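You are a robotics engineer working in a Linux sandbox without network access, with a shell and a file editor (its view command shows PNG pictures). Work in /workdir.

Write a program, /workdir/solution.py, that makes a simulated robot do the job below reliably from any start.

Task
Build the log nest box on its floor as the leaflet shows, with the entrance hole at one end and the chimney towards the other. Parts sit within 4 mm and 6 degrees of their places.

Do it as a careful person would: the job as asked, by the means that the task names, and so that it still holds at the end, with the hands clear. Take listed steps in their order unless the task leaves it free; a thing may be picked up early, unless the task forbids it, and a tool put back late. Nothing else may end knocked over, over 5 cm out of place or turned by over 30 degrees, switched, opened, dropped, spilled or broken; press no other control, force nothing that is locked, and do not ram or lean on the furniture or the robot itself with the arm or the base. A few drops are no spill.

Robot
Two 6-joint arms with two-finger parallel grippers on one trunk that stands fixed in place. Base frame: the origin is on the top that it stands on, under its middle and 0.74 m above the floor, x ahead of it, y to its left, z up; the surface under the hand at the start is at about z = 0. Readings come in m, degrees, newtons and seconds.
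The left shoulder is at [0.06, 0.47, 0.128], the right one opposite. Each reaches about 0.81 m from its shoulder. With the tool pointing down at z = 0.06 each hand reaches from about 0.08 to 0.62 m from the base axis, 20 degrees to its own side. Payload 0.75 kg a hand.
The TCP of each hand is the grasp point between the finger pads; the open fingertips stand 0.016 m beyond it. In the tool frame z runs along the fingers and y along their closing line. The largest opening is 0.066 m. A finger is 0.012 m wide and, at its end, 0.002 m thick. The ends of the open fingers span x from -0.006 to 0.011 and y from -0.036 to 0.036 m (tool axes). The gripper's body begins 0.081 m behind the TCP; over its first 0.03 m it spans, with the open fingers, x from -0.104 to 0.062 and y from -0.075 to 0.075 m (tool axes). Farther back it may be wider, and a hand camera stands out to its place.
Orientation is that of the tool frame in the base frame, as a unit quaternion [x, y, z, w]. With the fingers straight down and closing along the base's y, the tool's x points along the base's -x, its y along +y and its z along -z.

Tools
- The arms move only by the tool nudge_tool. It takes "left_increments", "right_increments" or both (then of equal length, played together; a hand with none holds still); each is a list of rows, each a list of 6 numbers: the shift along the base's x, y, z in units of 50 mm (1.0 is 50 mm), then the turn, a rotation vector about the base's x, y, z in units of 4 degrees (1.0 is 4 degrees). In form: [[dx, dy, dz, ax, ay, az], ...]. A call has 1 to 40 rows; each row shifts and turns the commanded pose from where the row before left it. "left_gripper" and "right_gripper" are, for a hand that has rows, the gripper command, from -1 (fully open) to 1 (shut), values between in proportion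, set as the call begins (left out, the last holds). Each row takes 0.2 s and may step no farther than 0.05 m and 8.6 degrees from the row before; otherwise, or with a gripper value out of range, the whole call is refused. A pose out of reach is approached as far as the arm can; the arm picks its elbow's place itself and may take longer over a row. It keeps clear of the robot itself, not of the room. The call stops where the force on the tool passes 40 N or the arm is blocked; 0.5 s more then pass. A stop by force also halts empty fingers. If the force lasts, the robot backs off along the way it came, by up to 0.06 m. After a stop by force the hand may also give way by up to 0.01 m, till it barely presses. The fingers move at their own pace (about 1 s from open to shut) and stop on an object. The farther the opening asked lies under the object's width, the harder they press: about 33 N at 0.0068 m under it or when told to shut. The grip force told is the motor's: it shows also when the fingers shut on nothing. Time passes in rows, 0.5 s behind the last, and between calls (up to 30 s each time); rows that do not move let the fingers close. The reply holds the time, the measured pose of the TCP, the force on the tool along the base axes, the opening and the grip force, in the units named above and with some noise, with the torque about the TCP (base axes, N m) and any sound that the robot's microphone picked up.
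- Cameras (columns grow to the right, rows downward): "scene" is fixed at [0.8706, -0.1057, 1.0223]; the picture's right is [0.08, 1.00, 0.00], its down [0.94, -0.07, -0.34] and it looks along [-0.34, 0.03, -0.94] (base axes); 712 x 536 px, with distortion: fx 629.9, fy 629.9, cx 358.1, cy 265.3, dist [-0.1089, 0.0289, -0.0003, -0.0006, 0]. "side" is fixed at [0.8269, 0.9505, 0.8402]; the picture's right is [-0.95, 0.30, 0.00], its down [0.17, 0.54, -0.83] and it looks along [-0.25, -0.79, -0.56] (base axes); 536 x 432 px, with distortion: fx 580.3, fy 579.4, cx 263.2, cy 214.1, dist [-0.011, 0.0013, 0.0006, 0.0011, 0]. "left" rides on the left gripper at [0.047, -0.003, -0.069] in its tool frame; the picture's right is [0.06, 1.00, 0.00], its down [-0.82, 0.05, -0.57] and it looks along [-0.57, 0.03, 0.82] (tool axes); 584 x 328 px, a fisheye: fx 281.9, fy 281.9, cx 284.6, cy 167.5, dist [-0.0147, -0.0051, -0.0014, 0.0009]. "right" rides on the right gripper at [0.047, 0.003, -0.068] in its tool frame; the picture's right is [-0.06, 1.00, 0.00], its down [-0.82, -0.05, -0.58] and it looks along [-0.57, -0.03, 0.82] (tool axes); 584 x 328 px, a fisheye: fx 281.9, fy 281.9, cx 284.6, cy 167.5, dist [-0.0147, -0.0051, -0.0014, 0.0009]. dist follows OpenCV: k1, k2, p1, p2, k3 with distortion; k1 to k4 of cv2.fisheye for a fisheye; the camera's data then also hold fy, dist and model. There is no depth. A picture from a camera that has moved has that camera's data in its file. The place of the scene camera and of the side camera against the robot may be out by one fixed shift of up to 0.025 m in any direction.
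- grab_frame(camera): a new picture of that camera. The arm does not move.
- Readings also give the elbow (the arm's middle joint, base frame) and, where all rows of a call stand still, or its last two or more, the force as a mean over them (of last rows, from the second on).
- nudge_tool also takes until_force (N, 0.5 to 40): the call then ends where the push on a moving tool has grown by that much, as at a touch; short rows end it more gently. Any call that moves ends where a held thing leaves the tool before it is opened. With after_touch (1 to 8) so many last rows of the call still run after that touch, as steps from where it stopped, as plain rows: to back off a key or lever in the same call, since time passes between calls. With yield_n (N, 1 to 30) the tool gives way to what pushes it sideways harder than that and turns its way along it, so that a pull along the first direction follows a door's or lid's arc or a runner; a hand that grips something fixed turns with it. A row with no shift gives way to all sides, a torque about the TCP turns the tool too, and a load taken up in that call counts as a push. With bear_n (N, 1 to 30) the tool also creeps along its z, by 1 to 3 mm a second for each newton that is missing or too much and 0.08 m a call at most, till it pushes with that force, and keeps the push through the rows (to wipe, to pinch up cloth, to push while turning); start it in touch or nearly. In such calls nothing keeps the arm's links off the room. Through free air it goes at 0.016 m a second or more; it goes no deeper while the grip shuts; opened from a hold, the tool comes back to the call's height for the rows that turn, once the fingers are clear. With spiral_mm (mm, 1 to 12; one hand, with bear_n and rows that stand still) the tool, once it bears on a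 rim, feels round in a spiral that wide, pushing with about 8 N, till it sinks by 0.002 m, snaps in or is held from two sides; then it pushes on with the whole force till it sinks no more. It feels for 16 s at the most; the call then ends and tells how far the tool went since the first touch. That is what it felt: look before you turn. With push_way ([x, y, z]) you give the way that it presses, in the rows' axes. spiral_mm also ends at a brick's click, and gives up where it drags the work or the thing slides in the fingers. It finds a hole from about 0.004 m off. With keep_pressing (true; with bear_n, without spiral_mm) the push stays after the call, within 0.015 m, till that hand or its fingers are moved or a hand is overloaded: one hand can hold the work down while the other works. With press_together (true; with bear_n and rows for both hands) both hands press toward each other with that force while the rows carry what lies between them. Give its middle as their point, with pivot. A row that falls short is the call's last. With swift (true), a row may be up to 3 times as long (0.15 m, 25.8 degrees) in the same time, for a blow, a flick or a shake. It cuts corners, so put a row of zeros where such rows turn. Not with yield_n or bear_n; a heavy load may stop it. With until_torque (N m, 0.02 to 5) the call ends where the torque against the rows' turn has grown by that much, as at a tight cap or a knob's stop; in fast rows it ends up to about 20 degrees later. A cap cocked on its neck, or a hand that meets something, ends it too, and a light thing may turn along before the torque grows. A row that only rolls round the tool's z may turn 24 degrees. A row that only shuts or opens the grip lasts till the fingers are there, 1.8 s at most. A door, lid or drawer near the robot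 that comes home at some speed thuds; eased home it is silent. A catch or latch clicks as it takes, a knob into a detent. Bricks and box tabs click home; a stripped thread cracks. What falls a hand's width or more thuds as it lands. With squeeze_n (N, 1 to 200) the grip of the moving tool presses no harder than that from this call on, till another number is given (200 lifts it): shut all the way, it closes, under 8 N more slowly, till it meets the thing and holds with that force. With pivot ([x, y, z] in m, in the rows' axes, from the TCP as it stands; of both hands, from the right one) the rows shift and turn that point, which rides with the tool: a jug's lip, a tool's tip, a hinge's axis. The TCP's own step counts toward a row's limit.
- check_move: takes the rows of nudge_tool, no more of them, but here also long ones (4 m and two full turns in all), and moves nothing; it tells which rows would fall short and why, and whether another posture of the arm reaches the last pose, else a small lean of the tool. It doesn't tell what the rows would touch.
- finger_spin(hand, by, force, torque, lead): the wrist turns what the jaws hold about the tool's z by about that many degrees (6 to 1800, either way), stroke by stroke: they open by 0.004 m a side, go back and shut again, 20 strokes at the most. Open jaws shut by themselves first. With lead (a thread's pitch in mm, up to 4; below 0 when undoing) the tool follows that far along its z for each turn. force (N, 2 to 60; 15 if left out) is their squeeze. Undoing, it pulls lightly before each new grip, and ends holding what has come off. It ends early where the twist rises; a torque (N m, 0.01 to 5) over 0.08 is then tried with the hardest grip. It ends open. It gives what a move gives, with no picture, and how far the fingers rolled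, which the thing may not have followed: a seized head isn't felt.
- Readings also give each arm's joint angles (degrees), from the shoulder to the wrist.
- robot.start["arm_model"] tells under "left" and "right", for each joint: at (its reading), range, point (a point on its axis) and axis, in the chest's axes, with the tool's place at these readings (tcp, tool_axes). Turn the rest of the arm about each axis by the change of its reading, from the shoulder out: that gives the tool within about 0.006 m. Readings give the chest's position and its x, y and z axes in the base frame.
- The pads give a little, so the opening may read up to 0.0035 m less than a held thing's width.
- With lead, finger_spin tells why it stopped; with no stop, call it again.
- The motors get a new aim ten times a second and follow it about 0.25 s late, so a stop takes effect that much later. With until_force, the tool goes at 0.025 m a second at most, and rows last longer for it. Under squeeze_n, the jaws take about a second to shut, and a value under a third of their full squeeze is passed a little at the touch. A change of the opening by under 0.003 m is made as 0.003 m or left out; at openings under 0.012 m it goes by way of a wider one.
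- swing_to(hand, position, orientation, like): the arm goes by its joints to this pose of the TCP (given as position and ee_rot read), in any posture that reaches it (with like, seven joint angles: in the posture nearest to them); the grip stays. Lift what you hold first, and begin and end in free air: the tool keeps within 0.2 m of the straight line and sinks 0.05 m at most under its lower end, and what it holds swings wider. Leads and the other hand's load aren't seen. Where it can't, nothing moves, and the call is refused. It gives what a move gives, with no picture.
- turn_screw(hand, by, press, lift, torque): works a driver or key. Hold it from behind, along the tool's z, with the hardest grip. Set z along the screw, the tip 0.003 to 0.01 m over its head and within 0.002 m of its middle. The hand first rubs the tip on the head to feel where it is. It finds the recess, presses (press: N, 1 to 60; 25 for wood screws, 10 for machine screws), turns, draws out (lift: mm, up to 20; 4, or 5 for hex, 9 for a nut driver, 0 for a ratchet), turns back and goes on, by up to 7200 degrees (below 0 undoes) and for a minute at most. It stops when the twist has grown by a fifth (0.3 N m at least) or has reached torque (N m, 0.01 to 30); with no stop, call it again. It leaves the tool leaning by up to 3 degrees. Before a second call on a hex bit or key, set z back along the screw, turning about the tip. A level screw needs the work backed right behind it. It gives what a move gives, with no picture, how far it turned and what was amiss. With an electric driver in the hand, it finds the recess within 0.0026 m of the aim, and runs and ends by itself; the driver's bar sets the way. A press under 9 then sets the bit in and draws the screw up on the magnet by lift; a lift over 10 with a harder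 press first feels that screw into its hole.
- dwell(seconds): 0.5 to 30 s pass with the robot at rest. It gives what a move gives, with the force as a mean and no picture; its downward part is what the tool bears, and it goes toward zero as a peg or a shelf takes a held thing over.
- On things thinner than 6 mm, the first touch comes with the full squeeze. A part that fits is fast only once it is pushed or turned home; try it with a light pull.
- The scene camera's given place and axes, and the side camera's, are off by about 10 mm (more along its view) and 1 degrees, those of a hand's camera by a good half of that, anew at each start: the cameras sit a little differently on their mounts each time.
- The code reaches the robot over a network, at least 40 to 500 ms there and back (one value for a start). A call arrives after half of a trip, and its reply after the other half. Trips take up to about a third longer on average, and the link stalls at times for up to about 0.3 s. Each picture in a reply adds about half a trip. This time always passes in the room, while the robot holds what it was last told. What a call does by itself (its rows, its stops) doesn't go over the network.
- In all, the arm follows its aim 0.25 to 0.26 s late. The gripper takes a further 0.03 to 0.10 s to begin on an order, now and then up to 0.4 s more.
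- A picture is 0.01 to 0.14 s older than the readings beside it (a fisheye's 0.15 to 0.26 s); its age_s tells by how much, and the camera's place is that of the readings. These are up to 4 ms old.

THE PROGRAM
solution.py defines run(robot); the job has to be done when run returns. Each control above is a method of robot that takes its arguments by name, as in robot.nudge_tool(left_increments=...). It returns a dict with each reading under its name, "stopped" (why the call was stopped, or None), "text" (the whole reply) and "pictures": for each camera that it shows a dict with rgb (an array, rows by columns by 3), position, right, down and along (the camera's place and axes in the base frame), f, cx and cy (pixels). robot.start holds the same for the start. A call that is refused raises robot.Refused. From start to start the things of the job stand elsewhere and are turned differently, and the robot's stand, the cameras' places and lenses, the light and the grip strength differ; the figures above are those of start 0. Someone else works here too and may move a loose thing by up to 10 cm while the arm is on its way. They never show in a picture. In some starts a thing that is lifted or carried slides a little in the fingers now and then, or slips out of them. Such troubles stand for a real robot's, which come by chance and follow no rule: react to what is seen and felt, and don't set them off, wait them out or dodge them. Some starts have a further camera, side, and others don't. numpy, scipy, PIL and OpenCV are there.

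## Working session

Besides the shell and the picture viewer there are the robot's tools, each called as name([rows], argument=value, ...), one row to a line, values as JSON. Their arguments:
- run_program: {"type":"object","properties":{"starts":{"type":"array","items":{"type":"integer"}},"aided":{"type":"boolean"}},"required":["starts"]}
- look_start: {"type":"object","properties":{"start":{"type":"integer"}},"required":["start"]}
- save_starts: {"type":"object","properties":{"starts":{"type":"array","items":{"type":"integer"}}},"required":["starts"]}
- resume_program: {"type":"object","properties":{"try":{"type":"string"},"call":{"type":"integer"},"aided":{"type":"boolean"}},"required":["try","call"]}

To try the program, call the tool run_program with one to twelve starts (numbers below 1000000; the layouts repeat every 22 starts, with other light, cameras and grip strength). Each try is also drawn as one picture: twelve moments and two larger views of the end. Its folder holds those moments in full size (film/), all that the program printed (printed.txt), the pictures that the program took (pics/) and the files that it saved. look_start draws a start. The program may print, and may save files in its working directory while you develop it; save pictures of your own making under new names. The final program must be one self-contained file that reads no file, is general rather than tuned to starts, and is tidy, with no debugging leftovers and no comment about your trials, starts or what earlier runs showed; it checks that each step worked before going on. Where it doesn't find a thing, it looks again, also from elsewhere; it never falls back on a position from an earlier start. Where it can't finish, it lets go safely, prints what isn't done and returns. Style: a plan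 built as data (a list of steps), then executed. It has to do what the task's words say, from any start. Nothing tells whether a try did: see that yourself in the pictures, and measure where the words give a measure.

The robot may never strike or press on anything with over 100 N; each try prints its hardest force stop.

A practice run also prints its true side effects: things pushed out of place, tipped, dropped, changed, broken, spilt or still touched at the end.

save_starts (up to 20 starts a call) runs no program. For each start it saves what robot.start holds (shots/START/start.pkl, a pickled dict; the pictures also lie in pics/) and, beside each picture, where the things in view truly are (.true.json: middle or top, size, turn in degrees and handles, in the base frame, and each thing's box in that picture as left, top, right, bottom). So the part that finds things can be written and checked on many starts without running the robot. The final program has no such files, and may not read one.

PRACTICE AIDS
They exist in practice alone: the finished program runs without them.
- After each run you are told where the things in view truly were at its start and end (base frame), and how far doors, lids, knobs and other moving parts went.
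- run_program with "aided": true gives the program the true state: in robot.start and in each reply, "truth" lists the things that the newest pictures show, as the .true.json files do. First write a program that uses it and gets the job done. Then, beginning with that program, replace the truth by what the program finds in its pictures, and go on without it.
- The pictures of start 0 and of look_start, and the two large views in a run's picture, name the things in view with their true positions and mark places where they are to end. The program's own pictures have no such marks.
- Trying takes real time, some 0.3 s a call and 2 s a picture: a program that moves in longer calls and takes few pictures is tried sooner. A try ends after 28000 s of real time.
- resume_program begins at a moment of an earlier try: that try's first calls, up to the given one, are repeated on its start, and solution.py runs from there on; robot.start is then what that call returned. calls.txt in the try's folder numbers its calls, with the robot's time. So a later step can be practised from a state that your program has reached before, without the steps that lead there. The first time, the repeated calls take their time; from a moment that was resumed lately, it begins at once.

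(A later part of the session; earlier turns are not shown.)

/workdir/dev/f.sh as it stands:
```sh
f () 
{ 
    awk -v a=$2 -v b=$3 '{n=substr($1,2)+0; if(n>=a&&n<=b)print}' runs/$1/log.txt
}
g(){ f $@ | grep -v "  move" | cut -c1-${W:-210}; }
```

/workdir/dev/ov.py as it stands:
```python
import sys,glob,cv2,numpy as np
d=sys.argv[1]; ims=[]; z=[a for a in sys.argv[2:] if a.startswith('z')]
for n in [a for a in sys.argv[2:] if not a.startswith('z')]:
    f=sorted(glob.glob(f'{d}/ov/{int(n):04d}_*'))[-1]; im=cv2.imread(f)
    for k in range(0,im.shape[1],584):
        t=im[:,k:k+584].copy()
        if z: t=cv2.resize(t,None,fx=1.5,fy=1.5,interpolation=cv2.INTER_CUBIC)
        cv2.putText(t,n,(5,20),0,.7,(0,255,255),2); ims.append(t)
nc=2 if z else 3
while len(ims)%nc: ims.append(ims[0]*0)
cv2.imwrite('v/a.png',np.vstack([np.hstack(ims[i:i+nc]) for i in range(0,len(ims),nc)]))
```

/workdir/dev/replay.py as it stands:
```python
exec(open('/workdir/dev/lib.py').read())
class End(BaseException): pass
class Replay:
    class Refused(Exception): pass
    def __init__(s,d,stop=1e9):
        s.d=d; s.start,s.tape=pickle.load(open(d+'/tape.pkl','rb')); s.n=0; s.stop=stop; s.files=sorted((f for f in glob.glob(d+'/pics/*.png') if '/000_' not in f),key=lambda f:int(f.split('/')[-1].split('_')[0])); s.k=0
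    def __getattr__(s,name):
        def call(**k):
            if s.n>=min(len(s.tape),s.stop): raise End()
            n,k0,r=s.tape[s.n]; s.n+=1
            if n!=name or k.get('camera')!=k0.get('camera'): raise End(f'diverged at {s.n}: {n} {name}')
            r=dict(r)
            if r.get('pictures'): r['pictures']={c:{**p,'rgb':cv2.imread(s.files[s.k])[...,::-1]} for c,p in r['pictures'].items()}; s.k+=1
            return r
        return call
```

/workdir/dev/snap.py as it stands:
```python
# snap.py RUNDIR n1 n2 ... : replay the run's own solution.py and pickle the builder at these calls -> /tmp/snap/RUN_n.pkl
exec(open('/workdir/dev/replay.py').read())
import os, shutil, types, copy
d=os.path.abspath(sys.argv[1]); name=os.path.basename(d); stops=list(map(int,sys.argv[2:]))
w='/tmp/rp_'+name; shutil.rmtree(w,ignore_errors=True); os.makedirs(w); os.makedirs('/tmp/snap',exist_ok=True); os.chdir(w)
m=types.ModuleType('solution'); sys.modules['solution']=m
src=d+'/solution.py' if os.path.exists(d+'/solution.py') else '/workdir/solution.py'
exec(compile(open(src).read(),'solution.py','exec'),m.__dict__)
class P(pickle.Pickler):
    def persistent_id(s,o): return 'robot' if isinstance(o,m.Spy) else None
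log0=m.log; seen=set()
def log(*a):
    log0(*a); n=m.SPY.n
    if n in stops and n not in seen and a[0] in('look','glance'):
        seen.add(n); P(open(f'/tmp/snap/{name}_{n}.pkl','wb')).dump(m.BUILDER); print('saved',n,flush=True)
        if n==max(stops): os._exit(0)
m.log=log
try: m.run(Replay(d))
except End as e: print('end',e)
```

run_program(starts=[6,14,15,16,20,42,500001,500002], aided=true)

```text
start 6: the program ran to its end; ended at 1095 s after 731 calls; force stops 3, the hardest at 41 N; side effects: none; picture: runs/017_start6/film.png
truly, at the start (base frame, m): nest box floor middle [0.435, -0.077, 0.027], turned 91.0 degrees; notched log middle [0.57, -0.22, 0.024], turned -179.0 degrees; notched log middle [0.571, -0.273, 0.024], turned -179.0 degrees; notched log middle [0.571, -0.326, 0.024], turned -179.0 degrees; notched log middle [0.593, -0.379, 0.024], turned -167.0 degrees; notched log middle [0.573, -0.432, 0.024], turned -179.0 degrees; notched log middle [0.565, -0.476, 0.024], turned -179.0 degrees; notched log middle [0.454, -0.302, 0.024], turned 91.0 degrees; notched log middle [0.402, -0.303, 0.024], turned 91.0 degrees; notched log middle [0.635, -0.074, 0.024], turned 91.0 degrees; notched log middle [0.58, -0.075, 0.024], turned 91.0 degrees; notched log middle [0.632, 0.126, 0.024], turned 91.0 degrees; notched log middle [0.423, 0.059, 0.024], turned -179.0 degrees; entrance gable middle [0.577, 0.125, 0.05], turned 91.0 degrees; plain gable middle [0.331, -0.352, 0.05], turned -88.0 degrees; ridge pole middle [0.422, 0.114, 0.02], turned 91.0 degrees
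truly, at the end (base frame, m): nest box floor middle [0.436, -0.077, 0.027], turned 91.0 degrees; notched log middle [0.438, -0.132, 0.054], turned -179.0 degrees; notched log middle [0.381, -0.077, 0.066], turned -89.0 degrees; notched log middle [0.436, -0.02, 0.078], turned -179.0 degrees; notched log middle [0.494, -0.076, 0.09], turned -89.0 degrees; notched log middle [0.382, -0.077, 0.09], turned -89.0 degrees; notched log middle [0.438, -0.133, 0.101], turned -179.0 degrees; notched log middle [0.436, -0.02, 0.054], turned -179.0 degrees; notched log middle [0.493, -0.076, 0.066], turned -89.0 degrees; notched log middle [0.436, -0.021, 0.101], turned 1.0 degrees; notched log middle [0.38, -0.077, 0.042], turned 91.0 degrees; notched log middle [0.438, -0.132, 0.078], turned 1.0 degrees; notched log middle [0.492, -0.075, 0.042], turned 91.0 degrees; entrance gable middle [0.493, -0.076, 0.14], turned 91.0 degrees; plain gable middle [0.381, -0.078, 0.14], turned -89.0 degrees; ridge pole middle [0.438, -0.077, 0.169], turned -89.0 degrees
The nest box is built. No part is seen more than 2.6 mm beside its place.

start 14: the program ran to its end; ended at 1342 s after 762 calls; force stops 5, the hardest at 41 N; side effects: none; picture: runs/017_start14/film.png
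truly, at the start (base frame, m): nest box floor middle [0.439, -0.072, 0.027], turned 91.0 degrees; notched log middle [0.574, -0.215, 0.024], turned -179.0 degrees; notched log middle [0.575, -0.268, 0.024], turned -179.0 degrees; notched log middle [0.576, -0.321, 0.024], turned -179.0 degrees; notched log middle [0.577, -0.374, 0.024], turned -179.0 degrees; notched log middle [0.577, -0.427, 0.024], turned -179.0 degrees; notched log middle [0.578, -0.48, 0.024], turned -179.0 degrees; notched log middle [0.458, -0.297, 0.024], turned 91.0 degrees; notched log middle [0.406, -0.298, 0.024], turned 91.0 degrees; notched log middle [0.639, -0.069, 0.024], turned 91.0 degrees; notched log middle [0.584, -0.07, 0.024], turned 91.0 degrees; notched log middle [0.636, 0.131, 0.024], turned 91.0 degrees; notched log middle [0.427, 0.065, 0.024], turned -179.0 degrees; entrance gable middle [0.615, 0.324, 0.05], turned -110.0 degrees; plain gable middle [0.353, -0.299, 0.05], turned 91.0 degrees; ridge pole middle [0.426, 0.12, 0.02], turned 91.0 degrees
truly, at the end (base frame, m): nest box floor middle [0.44, -0.072, 0.027], turned 91.0 degrees; notched log middle [0.442, -0.128, 0.054], turned -179.0 degrees; notched log middle [0.442, -0.128, 0.078], turned -179.0 degrees; notched log middle [0.44, -0.016, 0.078], turned -179.0 degrees; notched log middle [0.496, -0.071, 0.09], turned -89.0 degrees; notched log middle [0.384, -0.073, 0.09], turned -89.0 degrees; notched log middle [0.442, -0.128, 0.101], turned -179.0 degrees; notched log middle [0.497, -0.071, 0.066], turned -89.0 degrees; notched log middle [0.385, -0.073, 0.066], turned 91.0 degrees; notched log middle [0.44, -0.016, 0.054], turned -179.0 degrees; notched log middle [0.384, -0.073, 0.042], turned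 91.0 degrees; notched log middle [0.44, -0.016, 0.101], turned 1.0 degrees; notched log middle [0.496, -0.072, 0.042], turned 91.0 degrees; entrance gable middle [0.497, -0.071, 0.14], turned -89.0 degrees; plain gable middle [0.384, -0.073, 0.14], turned 91.0 degrees; ridge pole middle [0.442, -0.072, 0.169], turned -89.0 degrees
The nest box is built. No part is seen more than 2.5 mm beside its place.

start 15: the program ran to its end; ended at 2660 s after 1235 calls; force stops 2, the hardest at 40 N; side effects: none; picture: runs/017_start15/film.png
truly, at the start (base frame, m): nest box floor middle [0.44, -0.07, 0.027], turned 90.0 degrees; notched log middle [0.572, -0.215, 0.024], turned 180.0 degrees; notched log middle [0.572, -0.268, 0.024], turned 180.0 degrees; notched log middle [0.572, -0.321, 0.024], turned 180.0 degrees; notched log middle [0.572, -0.374, 0.024], turned 180.0 degrees; notched log middle [0.572, -0.427, 0.024], turned 180.0 degrees; notched log middle [0.572, -0.48, 0.024], turned 180.0 degrees; notched log middle [0.455, -0.295, 0.024], turned 90.0 degrees; notched log middle [0.398, -0.274, 0.024], turned -86.0 degrees; notched log middle [0.64, -0.07, 0.024], turned 90.0 degrees; notched log middle [0.585, -0.07, 0.024], turned 90.0 degrees; notched log middle [0.662, 0.127, 0.024], turned 77.0 degrees; notched log middle [0.43, 0.067, 0.024], turned 180.0 degrees; entrance gable middle [0.585, 0.13, 0.05], turned 90.0 degrees; plain gable middle [0.35, -0.295, 0.05], turned 90.0 degrees; ridge pole middle [0.43, 0.122, 0.02], turned 90.0 degrees
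truly, at the end (base frame, m): nest box floor middle [0.439, -0.061, 0.027], turned 91.0 degrees; notched log middle [0.441, -0.117, 0.054], turned -179.0 degrees; notched log middle [0.385, -0.062, 0.066], turned -89.0 degrees; notched log middle [0.441, -0.117, 0.078], turned -178.0 degrees; notched log middle [0.439, -0.005, 0.078], turned -179.0 degrees; notched log middle [0.496, -0.06, 0.09], turned -89.0 degrees; notched log middle [0.442, -0.117, 0.101], turned -179.0 degrees; notched log middle [0.497, -0.059, 0.066], turned -89.0 degrees; notched log middle [0.439, -0.005, 0.054], turned 1.0 degrees; notched log middle [0.439, -0.005, 0.101], turned 1.0 degrees; notched log middle [0.384, -0.062, 0.042], turned 91.0 degrees; notched log middle [0.384, -0.062, 0.09], turned 91.0 degrees; notched log middle [0.496, -0.059, 0.042], turned 91.0 degrees; entrance gable middle [0.497, -0.059, 0.14], turned 91.0 degrees; plain gable middle [0.385, -0.061, 0.14], turned 91.0 degrees; ridge pole middle [0.44, -0.06, 0.169], turned -89.0 degrees

start 16: the program ran to its end; ended at 1056 s after 625 calls; force stops 0; side effects: none; picture: runs/017_start16/film.png
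truly, at the start (base frame, m): nest box floor middle [0.432, -0.118, 0.027], turned 90.0 degrees; notched log middle [0.565, -0.263, 0.024], turned -180.0 degrees; notched log middle [0.565, -0.316, 0.024], turned -180.0 degrees; notched log middle [0.566, -0.369, 0.024], turned -180.0 degrees; notched log middle [0.566, -0.422, 0.024], turned -180.0 degrees; notched log middle [0.566, -0.475, 0.024], turned -180.0 degrees; notched log middle [0.505, -0.528, 0.024], turned -176.0 degrees; notched log middle [0.448, -0.343, 0.024], turned 90.0 degrees; notched log middle [0.396, -0.343, 0.024], turned 90.0 degrees; notched log middle [0.632, -0.117, 0.024], turned 90.0 degrees; notched log middle [0.577, -0.118, 0.024], turned 90.0 degrees; notched log middle [0.632, 0.083, 0.024], turned 90.0 degrees; notched log middle [0.422, 0.019, 0.024], turned -180.0 degrees; entrance gable middle [0.577, 0.082, 0.05], turned 90.0 degrees; plain gable middle [0.338, -0.379, 0.05], turned 87.0 degrees; ridge pole middle [0.422, 0.074, 0.02], turned 90.0 degrees
truly, at the end (base frame, m): nest box floor middle [0.433, -0.118, 0.027], turned 90.0 degrees; notched log middle [0.433, -0.174, 0.054], turned -180.0 degrees; notched log middle [0.434, -0.174, 0.078], turned -180.0 degrees; notched log middle [0.434, -0.062, 0.078], turned -180.0 degrees; notched log middle [0.49, -0.119, 0.09], turned -90.0 degrees; notched log middle [0.378, -0.119, 0.09], turned -90.0 degrees; notched log middle [0.434, -0.175, 0.101], turned -180.0 degrees; notched log middle [0.489, -0.117, 0.066], turned -90.0 degrees; notched log middle [0.377, -0.118, 0.066], turned 90.0 degrees; notched log middle [0.433, -0.061, 0.054], turned 1.0 degrees; notched log middle [0.377, -0.118, 0.042], turned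 90.0 degrees; notched log middle [0.434, -0.063, 0.101], turned -180.0 degrees; notched log middle [0.489, -0.117, 0.042], turned -90.0 degrees; entrance gable middle [0.49, -0.118, 0.14], turned 90.0 degrees; plain gable middle [0.378, -0.118, 0.14], turned 90.0 degrees; ridge pole middle [0.434, -0.119, 0.169], turned 90.0 degrees
The nest box is built. No part is seen more than 1.7 mm beside its place.

start 20: the program ran to its end; ended at 907 s after 589 calls; force stops 0; side effects: none; picture: runs/017_start20/film.png
truly, at the start (base frame, m): nest box floor middle [0.44, -0.07, 0.027], turned 90.0 degrees; notched log middle [0.572, -0.215, 0.024], turned -180.0 degrees; notched log middle [0.572, -0.268, 0.024], turned -180.0 degrees; notched log middle [0.572, -0.321, 0.024], turned -180.0 degrees; notched log middle [0.572, -0.374, 0.024], turned -180.0 degrees; notched log middle [0.589, -0.418, 0.024], turned 7.0 degrees; notched log middle [0.572, -0.48, 0.024], turned -180.0 degrees; notched log middle [0.455, -0.295, 0.024], turned 90.0 degrees; notched log middle [0.403, -0.295, 0.024], turned 90.0 degrees; notched log middle [0.64, -0.07, 0.024], turned 90.0 degrees; notched log middle [0.595, -0.098, 0.024], turned -87.0 degrees; notched log middle [0.64, 0.13, 0.024], turned 90.0 degrees; notched log middle [0.43, 0.067, 0.024], turned -180.0 degrees; entrance gable middle [0.555, 0.131, 0.05], turned -93.0 degrees; plain gable middle [0.259, -0.362, 0.011], turned -109.0 degrees; ridge pole middle [0.43, 0.122, 0.02], turned 90.0 degrees
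truly, at the end (base frame, m): nest box floor middle [0.441, -0.069, 0.027], turned 90.0 degrees; notched log middle [0.442, -0.125, 0.054], turned 180.0 degrees; notched log middle [0.442, -0.125, 0.078], turned 180.0 degrees; notched log middle [0.498, -0.069, 0.09], turned -90.0 degrees; notched log middle [0.386, -0.069, 0.09], turned -90.0 degrees; notched log middle [0.442, -0.125, 0.101], turned 0.0 degrees; notched log middle [0.442, -0.013, 0.101], turned 180.0 degrees; notched log middle [0.498, -0.069, 0.066], turned -90.0 degrees; notched log middle [0.386, -0.069, 0.066], turned 90.0 degrees; notched log middle [0.442, -0.013, 0.054], turned 0.0 degrees; notched log middle [0.385, -0.069, 0.042], turned -90.0 degrees; notched log middle [0.442, -0.013, 0.078], turned -180.0 degrees; notched log middle [0.497, -0.069, 0.042], turned -90.0 degrees; entrance gable middle [0.498, -0.069, 0.14], turned -90.0 degrees; plain gable middle [0.386, -0.069, 0.14], turned 90.0 degrees; ridge pole middle [0.43, 0.122, 0.02], turned 90.0 degrees

start 42: the program ran to its end; ended at 1083 s after 723 calls; force stops 3, the hardest at 41 N; side effects: nest roof is still touched; picture: runs/017_start42/film.png
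truly, at the start (base frame, m): nest box floor middle [0.44, -0.07, 0.027], turned 90.0 degrees; notched log middle [0.572, -0.215, 0.024], turned -180.0 degrees; notched log middle [0.572, -0.268, 0.024], turned -180.0 degrees; notched log middle [0.572, -0.321, 0.024], turned -180.0 degrees; notched log middle [0.572, -0.374, 0.024], turned -180.0 degrees; notched log middle [0.589, -0.418, 0.024], turned 7.0 degrees; notched log middle [0.572, -0.48, 0.024], turned -180.0 degrees; notched log middle [0.455, -0.295, 0.024], turned 90.0 degrees; notched log middle [0.403, -0.295, 0.024], turned 90.0 degrees; notched log middle [0.64, -0.07, 0.024], turned 90.0 degrees; notched log middle [0.595, -0.098, 0.024], turned -87.0 degrees; notched log middle [0.64, 0.13, 0.024], turned 90.0 degrees; notched log middle [0.43, 0.067, 0.024], turned -180.0 degrees; entrance gable middle [0.555, 0.131, 0.05], turned -93.0 degrees; plain gable middle [0.259, -0.362, 0.011], turned -109.0 degrees; ridge pole middle [0.43, 0.122, 0.02], turned 90.0 degrees
truly, at the end (base frame, m): nest box floor middle [0.441, -0.069, 0.027], turned 90.0 degrees; notched log middle [0.442, -0.124, 0.054], turned -180.0 degrees; notched log middle [0.441, -0.125, 0.078], turned 180.0 degrees; notched log middle [0.442, -0.013, 0.078], turned 180.0 degrees; notched log middle [0.386, -0.069, 0.09], turned -90.0 degrees; notched log middle [0.441, -0.125, 0.101], turned 0.0 degrees; notched log middle [0.441, -0.014, 0.101], turned 180.0 degrees; notched log middle [0.497, -0.068, 0.066], turned -90.0 degrees; notched log middle [0.386, -0.069, 0.066], turned 90.0 degrees; notched log middle [0.442, -0.012, 0.054], turned 180.0 degrees; notched log middle [0.385, -0.068, 0.042], turned -90.0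 degrees; notched log middle [0.497, -0.069, 0.09], turned 90.0 degrees; notched log middle [0.497, -0.068, 0.042], turned -90.0 degrees; entrance gable middle [0.497, -0.069, 0.14], turned -90.0 degrees; plain gable middle [0.385, -0.07, 0.14], turned 90.0 degrees; ridge pole middle [0.442, -0.07, 0.169], turned -90.0 degrees

start 500001: the program ran to its end; ended at 1184 s after 734 calls; force stops 2, the hardest at 40 N; side effects: nest roof is still touched; picture: runs/017_start500001/film.png
truly, at the start (base frame, m): nest box floor middle [0.44, -0.07, 0.027], turned 90.0 degrees; notched log middle [0.572, -0.215, 0.024], turned 180.0 degrees; notched log middle [0.572, -0.268, 0.024], turned 180.0 degrees; notched log middle [0.572, -0.321, 0.024], turned 180.0 degrees; notched log middle [0.572, -0.374, 0.024], turned 180.0 degrees; notched log middle [0.572, -0.427, 0.024], turned 180.0 degrees; notched log middle [0.572, -0.48, 0.024], turned 180.0 degrees; notched log middle [0.455, -0.295, 0.024], turned 90.0 degrees; notched log middle [0.403, -0.295, 0.024], turned 90.0 degrees; notched log middle [0.659, -0.099, 0.024], turned 87.0 degrees; notched log middle [0.585, -0.07, 0.024], turned 90.0 degrees; notched log middle [0.64, 0.13, 0.024], turned 90.0 degrees; notched log middle [0.43, 0.067, 0.024], turned 180.0 degrees; entrance gable middle [0.585, 0.13, 0.05], turned 90.0 degrees; plain gable middle [0.35, -0.295, 0.05], turned 90.0 degrees; ridge pole middle [0.43, 0.122, 0.02], turned 90.0 degrees
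truly, at the end (base frame, m): nest box floor middle [0.439, -0.072, 0.027], turned 91.0 degrees; notched log middle [0.441, -0.128, 0.054], turned -179.0 degrees; notched log middle [0.442, -0.128, 0.078], turned -179.0 degrees; notched log middle [0.439, -0.016, 0.078], turned -179.0 degrees; notched log middle [0.497, -0.071, 0.09], turned -89.0 degrees; notched log middle [0.385, -0.073, 0.09], turned -89.0 degrees; notched log middle [0.441, -0.128, 0.101], turned -179.0 degrees; notched log middle [0.496, -0.071, 0.066], turned -89.0 degrees; notched log middle [0.384, -0.073, 0.066], turned 91.0 degrees; notched log middle [0.439, -0.015, 0.054], turned 1.0 degrees; notched log middle [0.384, -0.072, 0.042], turned 91.0 degrees; notched log middle [0.44, -0.016, 0.101], turned -179.0 degrees; notched log middle [0.496, -0.071, 0.042], turned 91.0 degrees; entrance gable middle [0.496, -0.071, 0.14], turned 91.0 degrees; plain gable middle [0.384, -0.073, 0.14], turned 91.0 degrees; ridge pole middle [0.44, -0.072, 0.169], turned -89.0 degrees

start 500002: the program ran to its end; ended at 1174 s after 685 calls; force stops 0; side effects: none; picture: runs/017_start500002/film.png
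truly, at the start (base frame, m): nest box floor middle [0.44, -0.07, 0.027], turned 90.0 degrees; notched log middle [0.572, -0.215, 0.024], turned -180.0 degrees; notched log middle [0.572, -0.268, 0.024], turned -180.0 degrees; notched log middle [0.572, -0.321, 0.024], turned -180.0 degrees; notched log middle [0.572, -0.374, 0.024], turned -180.0 degrees; notched log middle [0.558, -0.411, 0.024], turned -1.0 degrees; notched log middle [0.607, -0.455, 0.024], turned 178.0 degrees; notched log middle [0.462, -0.276, 0.024], turned 90.0 degrees; notched log middle [0.403, -0.295, 0.024], turned 90.0 degrees; notched log middle [0.64, -0.07, 0.024], turned 90.0 degrees; notched log middle [0.585, -0.07, 0.024], turned 90.0 degrees; notched log middle [0.64, 0.13, 0.024], turned 90.0 degrees; notched log middle [0.43, 0.067, 0.024], turned -180.0 degrees; entrance gable middle [0.585, 0.13, 0.05], turned 90.0 degrees; plain gable middle [0.35, -0.295, 0.05], turned 90.0 degrees; ridge pole middle [0.43, 0.122, 0.02], turned 90.0 degrees
truly, at the end (base frame, m): nest box floor middle [0.441, -0.07, 0.027], turned 90.0 degrees; notched log middle [0.441, -0.126, 0.054], turned 180.0 degrees; notched log middle [0.441, -0.126, 0.078], turned 180.0 degrees; notched log middle [0.441, -0.014, 0.078], turned 0.0 degrees; notched log middle [0.497, -0.07, 0.09], turned -91.0 degrees; notched log middle [0.385, -0.07, 0.09], turned 89.0 degrees; notched log middle [0.441, -0.126, 0.102], turned 0.0 degrees; notched log middle [0.497, -0.07, 0.066], turned 90.0 degrees; notched log middle [0.385, -0.07, 0.066], turned 90.0 degrees; notched log middle [0.441, -0.014, 0.054], turned 180.0 degrees; notched log middle [0.385, -0.069, 0.042], turned 90.0 degrees; notched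 log middle [0.442, -0.014, 0.102], turned -180.0 degrees; notched log middle [0.497, -0.07, 0.042], turned 90.0 degrees; entrance gable middle [0.497, -0.07, 0.14], turned 90.0 degrees; plain gable middle [0.314, -0.227, 0.024], turned 82.0 degrees; ridge pole middle [0.43, 0.122, 0.02], turned 90.0 degrees
```

```bash
cd /workdir; for s in 6 14 15 16 20 42 500001 500002; do echo "## $s"; grep -E "PRINT|EXCEPTION|HOOK" runs/017_start$s/log.txt | grep -v "hook drop" | sed 's/ [0-9]*s\] PRINT//; s/the //g' | cut -c1-110 | awk '{k=$0; sub(/^\[[0-9]+/,"",k); if(k==p){c++} else {if(c)print "   x"c+1; c=0; print}; p=k} END{if(c)print "   x"c+1}' | head -22; done
```

```text
## 6
[129 Stage 3: left arm was stopped: stopped in row 34 (left hand): force on tool passed its limit at 41 N (rea
[137 Stage 3: left arm was stopped: stopped in row 35 (left hand): force on tool passed its limit at 40 N (rea
[147 Stage 3: left arm was stopped: stopped in row 36 (left hand): force on tool passed its limit at 40 N (rea
[149 Stage 3: right arm did not get where it was sent.
[635 Stage 10: right arm cannot reach that far.
[730 The nest box is built. No part is seen more than 2.6 mm beside its place.
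## 14
[121 Stage 3: left arm was stopped: stopped in row 35 (left hand): force on tool passed its limit at 41 N (rea
[129 Stage 3: left arm was stopped: stopped in row 36 (left hand): force on tool passed its limit at 40 N (rea
[136 Stage 3: right arm did not get where it was sent.
[336 Stage 6: right arm was stopped: stopped in row 34 (right hand): force on tool passed its limit at 40 N (r
[344 Stage 6: right arm was stopped: stopped in row 35 (right hand): force on tool passed its limit at 40 N (r
   x2
[354 Stage 6: left arm did not get where it was sent.
[679 Stage 10: right arm cannot reach that far.
[761 The nest box is built. No part is seen more than 2.5 mm beside its place.
## 15
[61 Stage 2: fingers met something on their way to log.
[138 Stage 3: log is not where it was.
   x3
[173 Stage 3: left arm was stopped: stopped in row 34 (left hand): force on tool passed its limit at 40 N (rea
[186 Stage 3: log is not where it was.
   x2
[208 Stage 3: left arm was stopped: stopped in row 35 (left hand): force on tool passed its limit at 40 N (rea
[221 Stage 3: log is not where it was.
[228 Stage 3: right arm did not get where it was sent.
[714 Stage 10: roof is no longer held as it was.
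[1234 Not done: roof of stage 10.
[1234 Not done: chimney of stage 11.
## 16
[61 Stage 2: log is not where it was.
[624 The nest box is built. No part is seen more than 1.7 mm beside its place.
## 20
[575 Stage 9: no ridge pole can be brought to its place.
   x12
[588 Not done: ridge pole of stage 9.
[588 Not done: roof of stage 10.
[588 Not done: chimney of stage 11.
## 42
[148 Stage 3: left arm was stopped: stopped in row 4 (left hand): force on tool passed its limit at 41 N (read
[156 Stage 3: left arm was stopped: stopped in row 34 (left hand): force on tool passed its limit at 40 N (rea
[165 Stage 3: left arm was stopped: stopped in row 36 (left hand): force on tool passed its limit at 40 N (rea
[167 Stage 3: right arm did not get where it was sent.
[693 Stage 10: right arm cannot reach that far.
[700 Stage 10: there is no room to put roof down.
   x11
[720 While clearing up: there is no room to put roof down.
   x3
[722 Not done: roof of stage 10.
[722 Not done: chimney of stage 11.
## 500001
[114 231s] HOOK DROP log [ 561.7 -181.1  103.1]
[163 Stage 3: left arm was stopped: stopped in row 33 (left hand): force on tool passed its limit at 40 N (rea
[176 Stage 3: log is not where it was.
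[185 Stage 3: left arm was stopped: stopped in row 34 (left hand): force on tool passed its limit at 40 N (rea
[198 Stage 3: log is not where it was.
[205 408s] HOOK DROP log [446.3 -47.7  86.1]
[209 Stage 3: right arm did not get where it was sent.
[480 783s] HOOK DROP log [ 468.3 -135.9  137.8]
[704 Stage 10: right arm cannot reach that far.
[711 Stage 10: there is no room to put roof down.
   x11
[731 While clearing up: there is no room to put roof down.
   x3
[733 Not done: roof of stage 10.
[733 Not done: chimney of stage 11.
## 500002
[440 716s] HOOK DROP log [ 492.4 -190.3  142.1]
[619 1052s] HOOK DROP entrance gable [538.  421.  106.7]
[665 1137s] HOOK DROP plain gable [ 387.1 -273.2  177.5]
[673 Stage 8: no plain gable can be brought to its place.
   x11
[684 Not done: plain gable of stage 8.
[684 Not done: ridge pole of stage 9.
[684 Not done: roof of stage 10.
[684 Not done: chimney of stage 11.
```

```bash
cd /workdir; . dev/f.sh; f 017_start6 112 150 | cut -c1-190 | sed 's/ POOR.*\(POOR\)/ ..\1/' | head -64; grep -m1 STOPPED runs/017_start6/log.txt
```

```text
[113 205s] evidence entrance gable {'gable': 1.51, 'roof': 2.48} 
[113 205s] look  +S r 578/641 d[ 0.2  0.4  0.  -0.  -0.  -0.1] l 418/487 d[ 0.  -0.1 -0.   0.   0.   0. ] floor 142/169 1.0s
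[113 205s] === END True cpu 7
[114 205s]    truth log [-1. 56. 42.] 0 est err [ 0.3 -0.6  0.5 -0.7 -0.2 -0.5]
[115 205s] glance scene
[115 205s] === STEP 3 log [  0. -56.  42.]
[115 205s] > take right log  
[116 212s]   move r 2 [ -15.3   26.9  -34.7   27.1  -17.7 -121.4] err [-0.07  0.07 -0.42  0.32 -0.32 -0.63]
[117 212s] evidence entrance gable {'gable': 1.59, 'roof': 2.48} 
[117 212s] look  r 237/282 d[-0.1 -0.3  0.3 -0.1  0.2 -0.1] floor 23/29 0.2s
[118 214s]   move r 1 [ 0.   2.7  0.   0.3 -0.3  0. ] err [-0.03  0.49 -0.41 -0.25  0.1   0.02]
[119 214s] evidence entrance gable {'gable': 1.64, 'roof': 2.48} 
[119 214s] look  r 292/331 d[ 0.1  0.4  0.  -0.1 -0.  -0.1] floor 16/19 0.2s
[120 216s]   move r 1 [ 0.  -0.4  0.  -0.   0.5  0.1] err [ 0.04 -0.2  -0.17 -0.22  0.3   0.14]
[121 216s] evidence entrance gable {'gable': 1.69, 'roof': 2.48} 
[121 216s] look  r 291/325 d[-0.  -0.1 -0.3 -0.  -0.   0. ] floor 20/22 0.2s
[122 218s]   move r 2 [ 0.   2.6  0.   0.4 -1.5 -0.6] err [-0.07 -0.2   0.41 -0.1   0.15  0.13]
[123 220s]   opening r 0.0 -> 24.8
[124 222s]   move r 1 [ 0.  -4.5  0.  -0.5  2.2  1.2] err [ 0.08  0.29 -0.66 -0.19  0.62  0.24]
[125 222s] evidence entrance gable {'gable': 1.7, 'roof': 2.48} 
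[125 222s] look  r 209/228 d[-0.6 -0.  -0.4 -0.   0.1  0.2] load 147/152 g[-0.6 -1.   0.7 -0.6 -0.5  0.3] floor 21/31 0.2s
[125 222s] > park left 
[126 228s]   move l 1 [ 99.4 -25.4  -7.5  -5.4  65.9   3.7] err [ 0.27  0.07  0.29 -0.15 -0.3   0.36]
[127 232s]   move r 2 [ 43.1 -25.9  22.6 -49.9  13.7  87.9] err [-0.24 -0.1  -0.08  0.23 -0.04 -0.37]
[128 232s] evidence roof {'gable': 1.7, 'roof': 2.55} 
[128 232s] evidence entrance gable {'gable': 1.77, 'roof': 2.55} 
[128 232s] look  r 243/279 d[-0.6  0.3 -0.4  0.1 -0.2  0.4] load 128/134 g[ 0.  -0.   0.1  0.1  0.1 -0.1] floor 0/0 0.2s
[128 232s] > take left log  
[129 241s] STOPPED stopped in row 34 (left hand): the force on the tool passed its limit at 41 N (the readings are from after the stop) (hand on the other arm); the commanded pose is now the
[129 241s] TROUBLE the left arm was stopped: stopped in row 34 (left hand): the force on the tool passed its limit at 41 N (the readings are from after the stop) (hand on the other arm); the
[129 241s] PRINT Stage 3: the left arm was stopped: stopped in row 34 (left hand): the force on the tool passed its limit at 41 N (the readings are from after the stop) (hand on the other ar
[129 241s] > recover
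[130 243s]   move l 1 [ 0.  -5.1  0.  -1.9 -5.6 -2.6] err [-0.25 -0.72 -1.    0.09 -0.   -0.21]
[131 245s]   move r 1 [ 0.  -4.6  0.  -0.6 -2.1 -2. ] err [-3.6   1.74  3.14  0.83  2.43 -0.25]
[131 245s] > park left 
[132 252s]   move l 3 [ 78.3 -15.9  21.6  43.6  19.6  99.5] err [ 1.33  0.69 -2.43 -1.15  2.54  1.95]
[133 252s] look  r 272/297 d[ 0.  -0.4 -0.4 -0.1 -0.  -0.1] load 129/135 g[-0.1 -0.  -0.1 -0.3 -0.1  0.2] floor 0/0 0.2s
[134 252s] glance scene
[134 252s] === STEP 3 log [  0. -56.  42.]
[135 254s]   move r 1 [ 3.8  3.4 -3.8 -0.4  0.4  2.5] err [-3.51  2.73  1.82  0.66  2.17 -0.36]
[136 254s] evidence entrance gable {'gable': 1.78, 'roof': 2.55} 
[136 254s] look  r 305/331 d[ 0.6  0.4  0.8 -0.   0.  -0.1] load 114/124 g[ 0.1  0.   0.2  0.1  0.1 -0.1] floor 8/8 MOVED roof [-0.6 -3.   0.   0.  -0.   0.8] 0.2s
[136 254s] > take left log  
[137 263s] STOPPED stopped in row 35 (left hand): the force on the tool passed its limit at 40 N (the readings are from after the stop) (hand on the other arm); the commanded pose is now the
[137 263s] TROUBLE the left arm was stopped: stopped in row 35 (left hand): the force on the tool passed its limit at 40 N (the readings are from after the stop) (hand on the other arm); the
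[137 263s] PRINT Stage 3: the left arm was stopped: stopped in row 35 (left hand): the force on the tool passed its limit at 40 N (the readings are from after the stop) (hand on the other ar
[137 263s] > recover
[138 266s]   move l 1 [ 0.  -5.2  0.  -1.7 -4.2 -3.3] err [-0.09 -0.83 -0.31 -0.16 -0.25 -0.27]
[139 267s]   move r 1 [ 0.  -4.9  0.  -0.3 -1.2 -2.3] err [-6.03  5.23  3.51  1.4   3.46 -0.05]
[139 267s] > park left 
[140 272s]   move l 1 [ 76.6 -27.3  26.2  52.4  17.   90.1] err [ 0.48  1.   -2.35 -0.67  1.56  1.26]
[142 272s] evidence entrance gable {'gable': 2.02, 'roof': 2.55} 
[142 272s] look  +S r 383/416 d[-0.2  0.2  0.2  0.   0.1 -0.1] load 74/77 g[ 0.  -0.  -0.1  0.3  0.1 -0.1] floor 58/67 0.6s
[143 272s] glance scene
[143 272s] === STEP 3 log [  0. -56.  42.]
[144 275s]   move r 1 [ 9.3 -3.4 -4.4 -1.5 -5.3  2.7] err [-5.79  3.35  4.35  1.88  3.86 -0.52]
[146 275s] evidence entrance gable {'gable': 2.06, 'roof': 2.55} 
[146 275s] look  +S r 374/417 d[-0.  -0.2 -0.8 -0.2  0.1 -0.1] load 100/104 g[-0.1 -0.  -0.  -0.  -0.1  0. ] floor 38/41 0.5s
[146 275s] > take left log  
[147 285s] STOPPED stopped in row 36 (left hand): the force on the tool passed its limit at 40 N (the readings are from after the stop) (hand on the other arm); the commanded pose is now the
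[147 285s] TROUBLE the left arm was stopped: stopped in row 36 (left hand): the force on the tool passed its limit at 40 N (the readings are from after the stop) (hand on the other arm); the
[147 285s] PRINT Stage 3: the left arm was stopped: stopped in row 36 (left hand): the force on the tool passed its limit at 40 N (the readings are from after the stop) (hand on the other ar
[147 285s] > recover
[148 288s]   move l 1 [ 0.  -5.2  0.  -1.2 -3.4 -3.7] err [-0.08 -0.43 -1.57 -0.05  0.01 -0.58]
[129 241s] STOPPED stopped in row 34 (left hand): the force on the tool passed its limit at 41 N (the readings are from after the stop) (hand on the other arm); the commanded pose is now the measured one time: 240.7
```

```bash
cd /workdir; . dev/f.sh; for r in 016_start42 017_start42 016_start500016 017_start20 017_start16 014_start6; do echo $r $(grep -E "STEP|> take|put_down|STOPPED" runs/$r/log.txt | awk '/STEP/{printf " |%s", $5} /> take/{printf " %s", substr($5,1,1)} /put_down/{printf " pd"} /STOPPED/{printf " STOP"}'); done; diff runs/016_start42/solution.py runs/017_start42/solution.py | grep '^[<>]' | wc -l; python3 dev/ov.py runs/017_start6 128 133 146
```

```text
016_start42 |2 r |2 r |2 r |3 r |3 r |3 r l |4 r |4 r |5 r |5 r |6 l STOP |6 l |6 r STOP |6 r STOP |6 r l |7 r |7 r |8 l |8 r l |9 l r |10 l r |10 pd |10 r |11 l
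017_start42 |2 r |2 r |3 r |3 r l STOP |3 l STOP |3 l STOP |3 l |4 r |4 r |5 r |5 r |6 l r |6 r |7 r |7 r |8 l |8 r l |9 l r |10 l r |10 pd |10 pd |10 pd |10 pd |10 pd |10 pd |10 pd |10 pd |10 pd |10 pd |10 pd pd pd pd
016_start500016 |2 l |2 r |3 r |3 r |3 l |3 l |4 r |4 r |5 r |5 r l |6 r |6 r |7 r |7 l pd |7 l |8 l |8 |8 r |9 l r |10 l |10 r |10 r |10 r |10 r |10 r |9 |8 r pd |7 l |7 r |7 r |7 r |7 l |7 r |7 l pd |7 l |7 l |7 l
017_start20 |2 r |2 r |3 r |3 r l r |4 r |4 r |5 r |5 l |6 r |6 r |7 r |7 r |8 l |8 r l |8 r |9 |9 |9 |9 |9 |9 |9 |9 |9 |9 |9 |9
017_start16 |2 r |2 r |2 r |3 r |3 r |4 r |4 r |5 r |5 r |6 r |6 r |7 r |7 l pd |7 l |8 l |8 r |9 r |10 l r |11 l
014_start6 |2 r |2 r |3 r |3 r STOP |3 r |4 r |4 r |5 r |5 l |6 r |6 r |7 r |7 r |8 l r |8 r |9 l STOP |9 l r |8 pd |8 pd |8 pd |8 pd |8 pd |8 pd |8 pd |8 pd |8 pd |8 pd |8 pd
56
```

View /workdir/v/a.png

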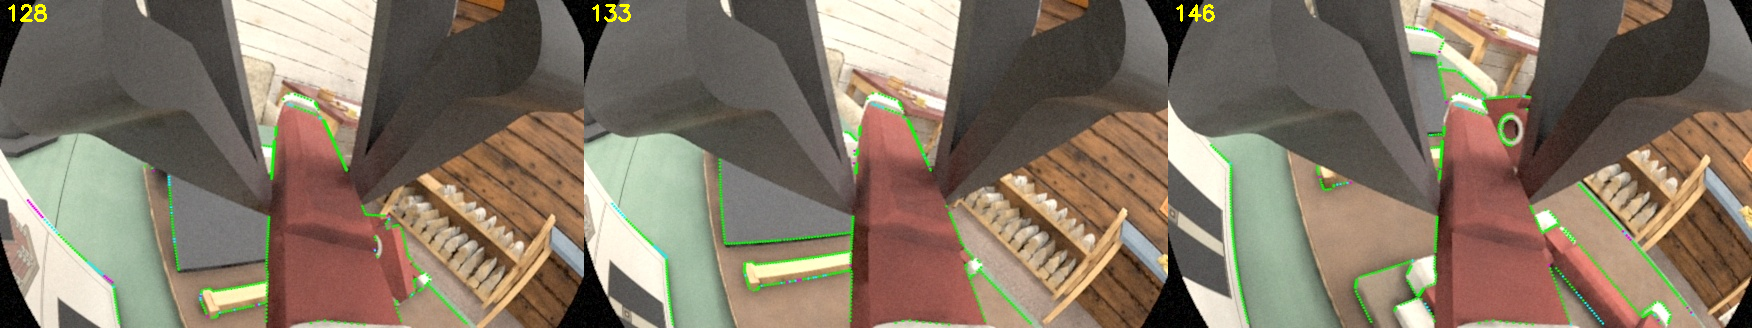

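```bash
cd /workdir; . dev/f.sh; grep -B6 -A1 STOPPED runs/016_start42/log.txt | grep -v evidence | cut -c1-200 | head -30; export OMP_NUM_THREADS=1; python3 dev/snap.py runs/017_start6 125 128 634 > /tmp/s1.txt 2>&1 & python3 dev/snap.py runs/017_start20 574 576 > /tmp/s2.txt 2>&1; wait; cat /tmp/s1.txt /tmp/s2.txt
```

```text
[288 533s]   move l 2 [  11.4   37.2  -43.3    1.8    3.5 -165.7] err [ 0.06 -0.29  0.02  0.17 -0.27 -0.2 ]
[289 533s] look  l 309/316 d[ 0.6 -1.4  0.4 -0.   0.2  0. ] floor 0/0 0.2s
[290 535s]   move l 1 [ 0.   2.9  0.  -0.3 -0.4  2. ] err [ 0.02 -0.3   0.59 -0.33 -0.65  0.35]
[291 535s] look  l 262/268 d[-0.1 -0.1 -0.7 -0.1 -0.  -0. ] floor 0/0 0.2s
[292 538s]   move l 2 [ 0.   2.5  0.  -0.4 -1.1  1.4] err [-0.    0.2  -0.37  0.08  0.33 -0.22]
[293 539s]   opening l 0.0 -> 20.9
[294 542s] STOPPED stopped in row 7 (left hand): the held thing left the tool; the commanded pose is now the measured one time: 541.6
left_position: [0.6324, 0.1672, 0.0707]
--
[340 625s]   opening r 0.0 -> 20.9
[341 626s]   move r 1 [ 0.  -5.5  0.  -0.   2.1  0.3] err [-0.01 -0.03  0.26 -0.3  -0.23  0.2 ]
[342 626s] look  r 216/226 d[-0.1  0.3 -0.1  0.1  0.   0. ] load 124/129 g[-0.7 -0.   0.  -0.5 -0.2  0.3] floor 0/0 0.2s
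[342 626s] > set_in right log 
[342 626s] > watch right  
[343 634s]   move l 1 [  7.4 -33.   46.7  -8.3  -4.2 196.3] err [ 0.11  0.42 -3.38  1.46  3.26 -2.03]
[344 637s] STOPPED stopped in row 10 (right hand): the held thing left the tool; the commanded pose is now the measured one time: 636.9
left_position: [0.418, 0.1032, 0.1997]
--
[355 666s] look  r 218/234 d[ 1.5 -0.2 -2.  -0.1 -0.3  0. ] floor 14/15 MOVED log [-3.  -1.   0.  -0.   0.  -0.7] 0.2s
[356 668s]   move r 1 [ 0.  -1.   1.8 -0.1 -1.4  0.8] err [-0.07 -0.08 -0.54 -0.59  0.23  0.76]
[357 669s]   move r 1 [ 0.   0.   0.   0.8  0.5 -1. ] err [-0.   -0.04  0.05  0.26 -0.02 -0.04]
[358 670s]   move r 1 [ 0.   0.4  0.  -0.2 -0.1  0. ] err [-0.01 -0.02 -0.01 -0.09  0.07 -0.04]
[359 672s]   move r 2 [ 0.   3.2  0.   0.3 -1.5 -0.3] err [ 0.   -0.11  0.01 -0.07  0.03  0.01]
[360 674s]   opening r 0.0 -> 22.1
[361 676s] STOPPED stopped in row 7 (right hand): the held thing left the tool; the commanded pose is now the measured one time: 676.1
left_position: [0.2986, 0.6669, 0.2843]
saved 125
saved 128
end diverged at 130: nudge_tool grab_frame
```

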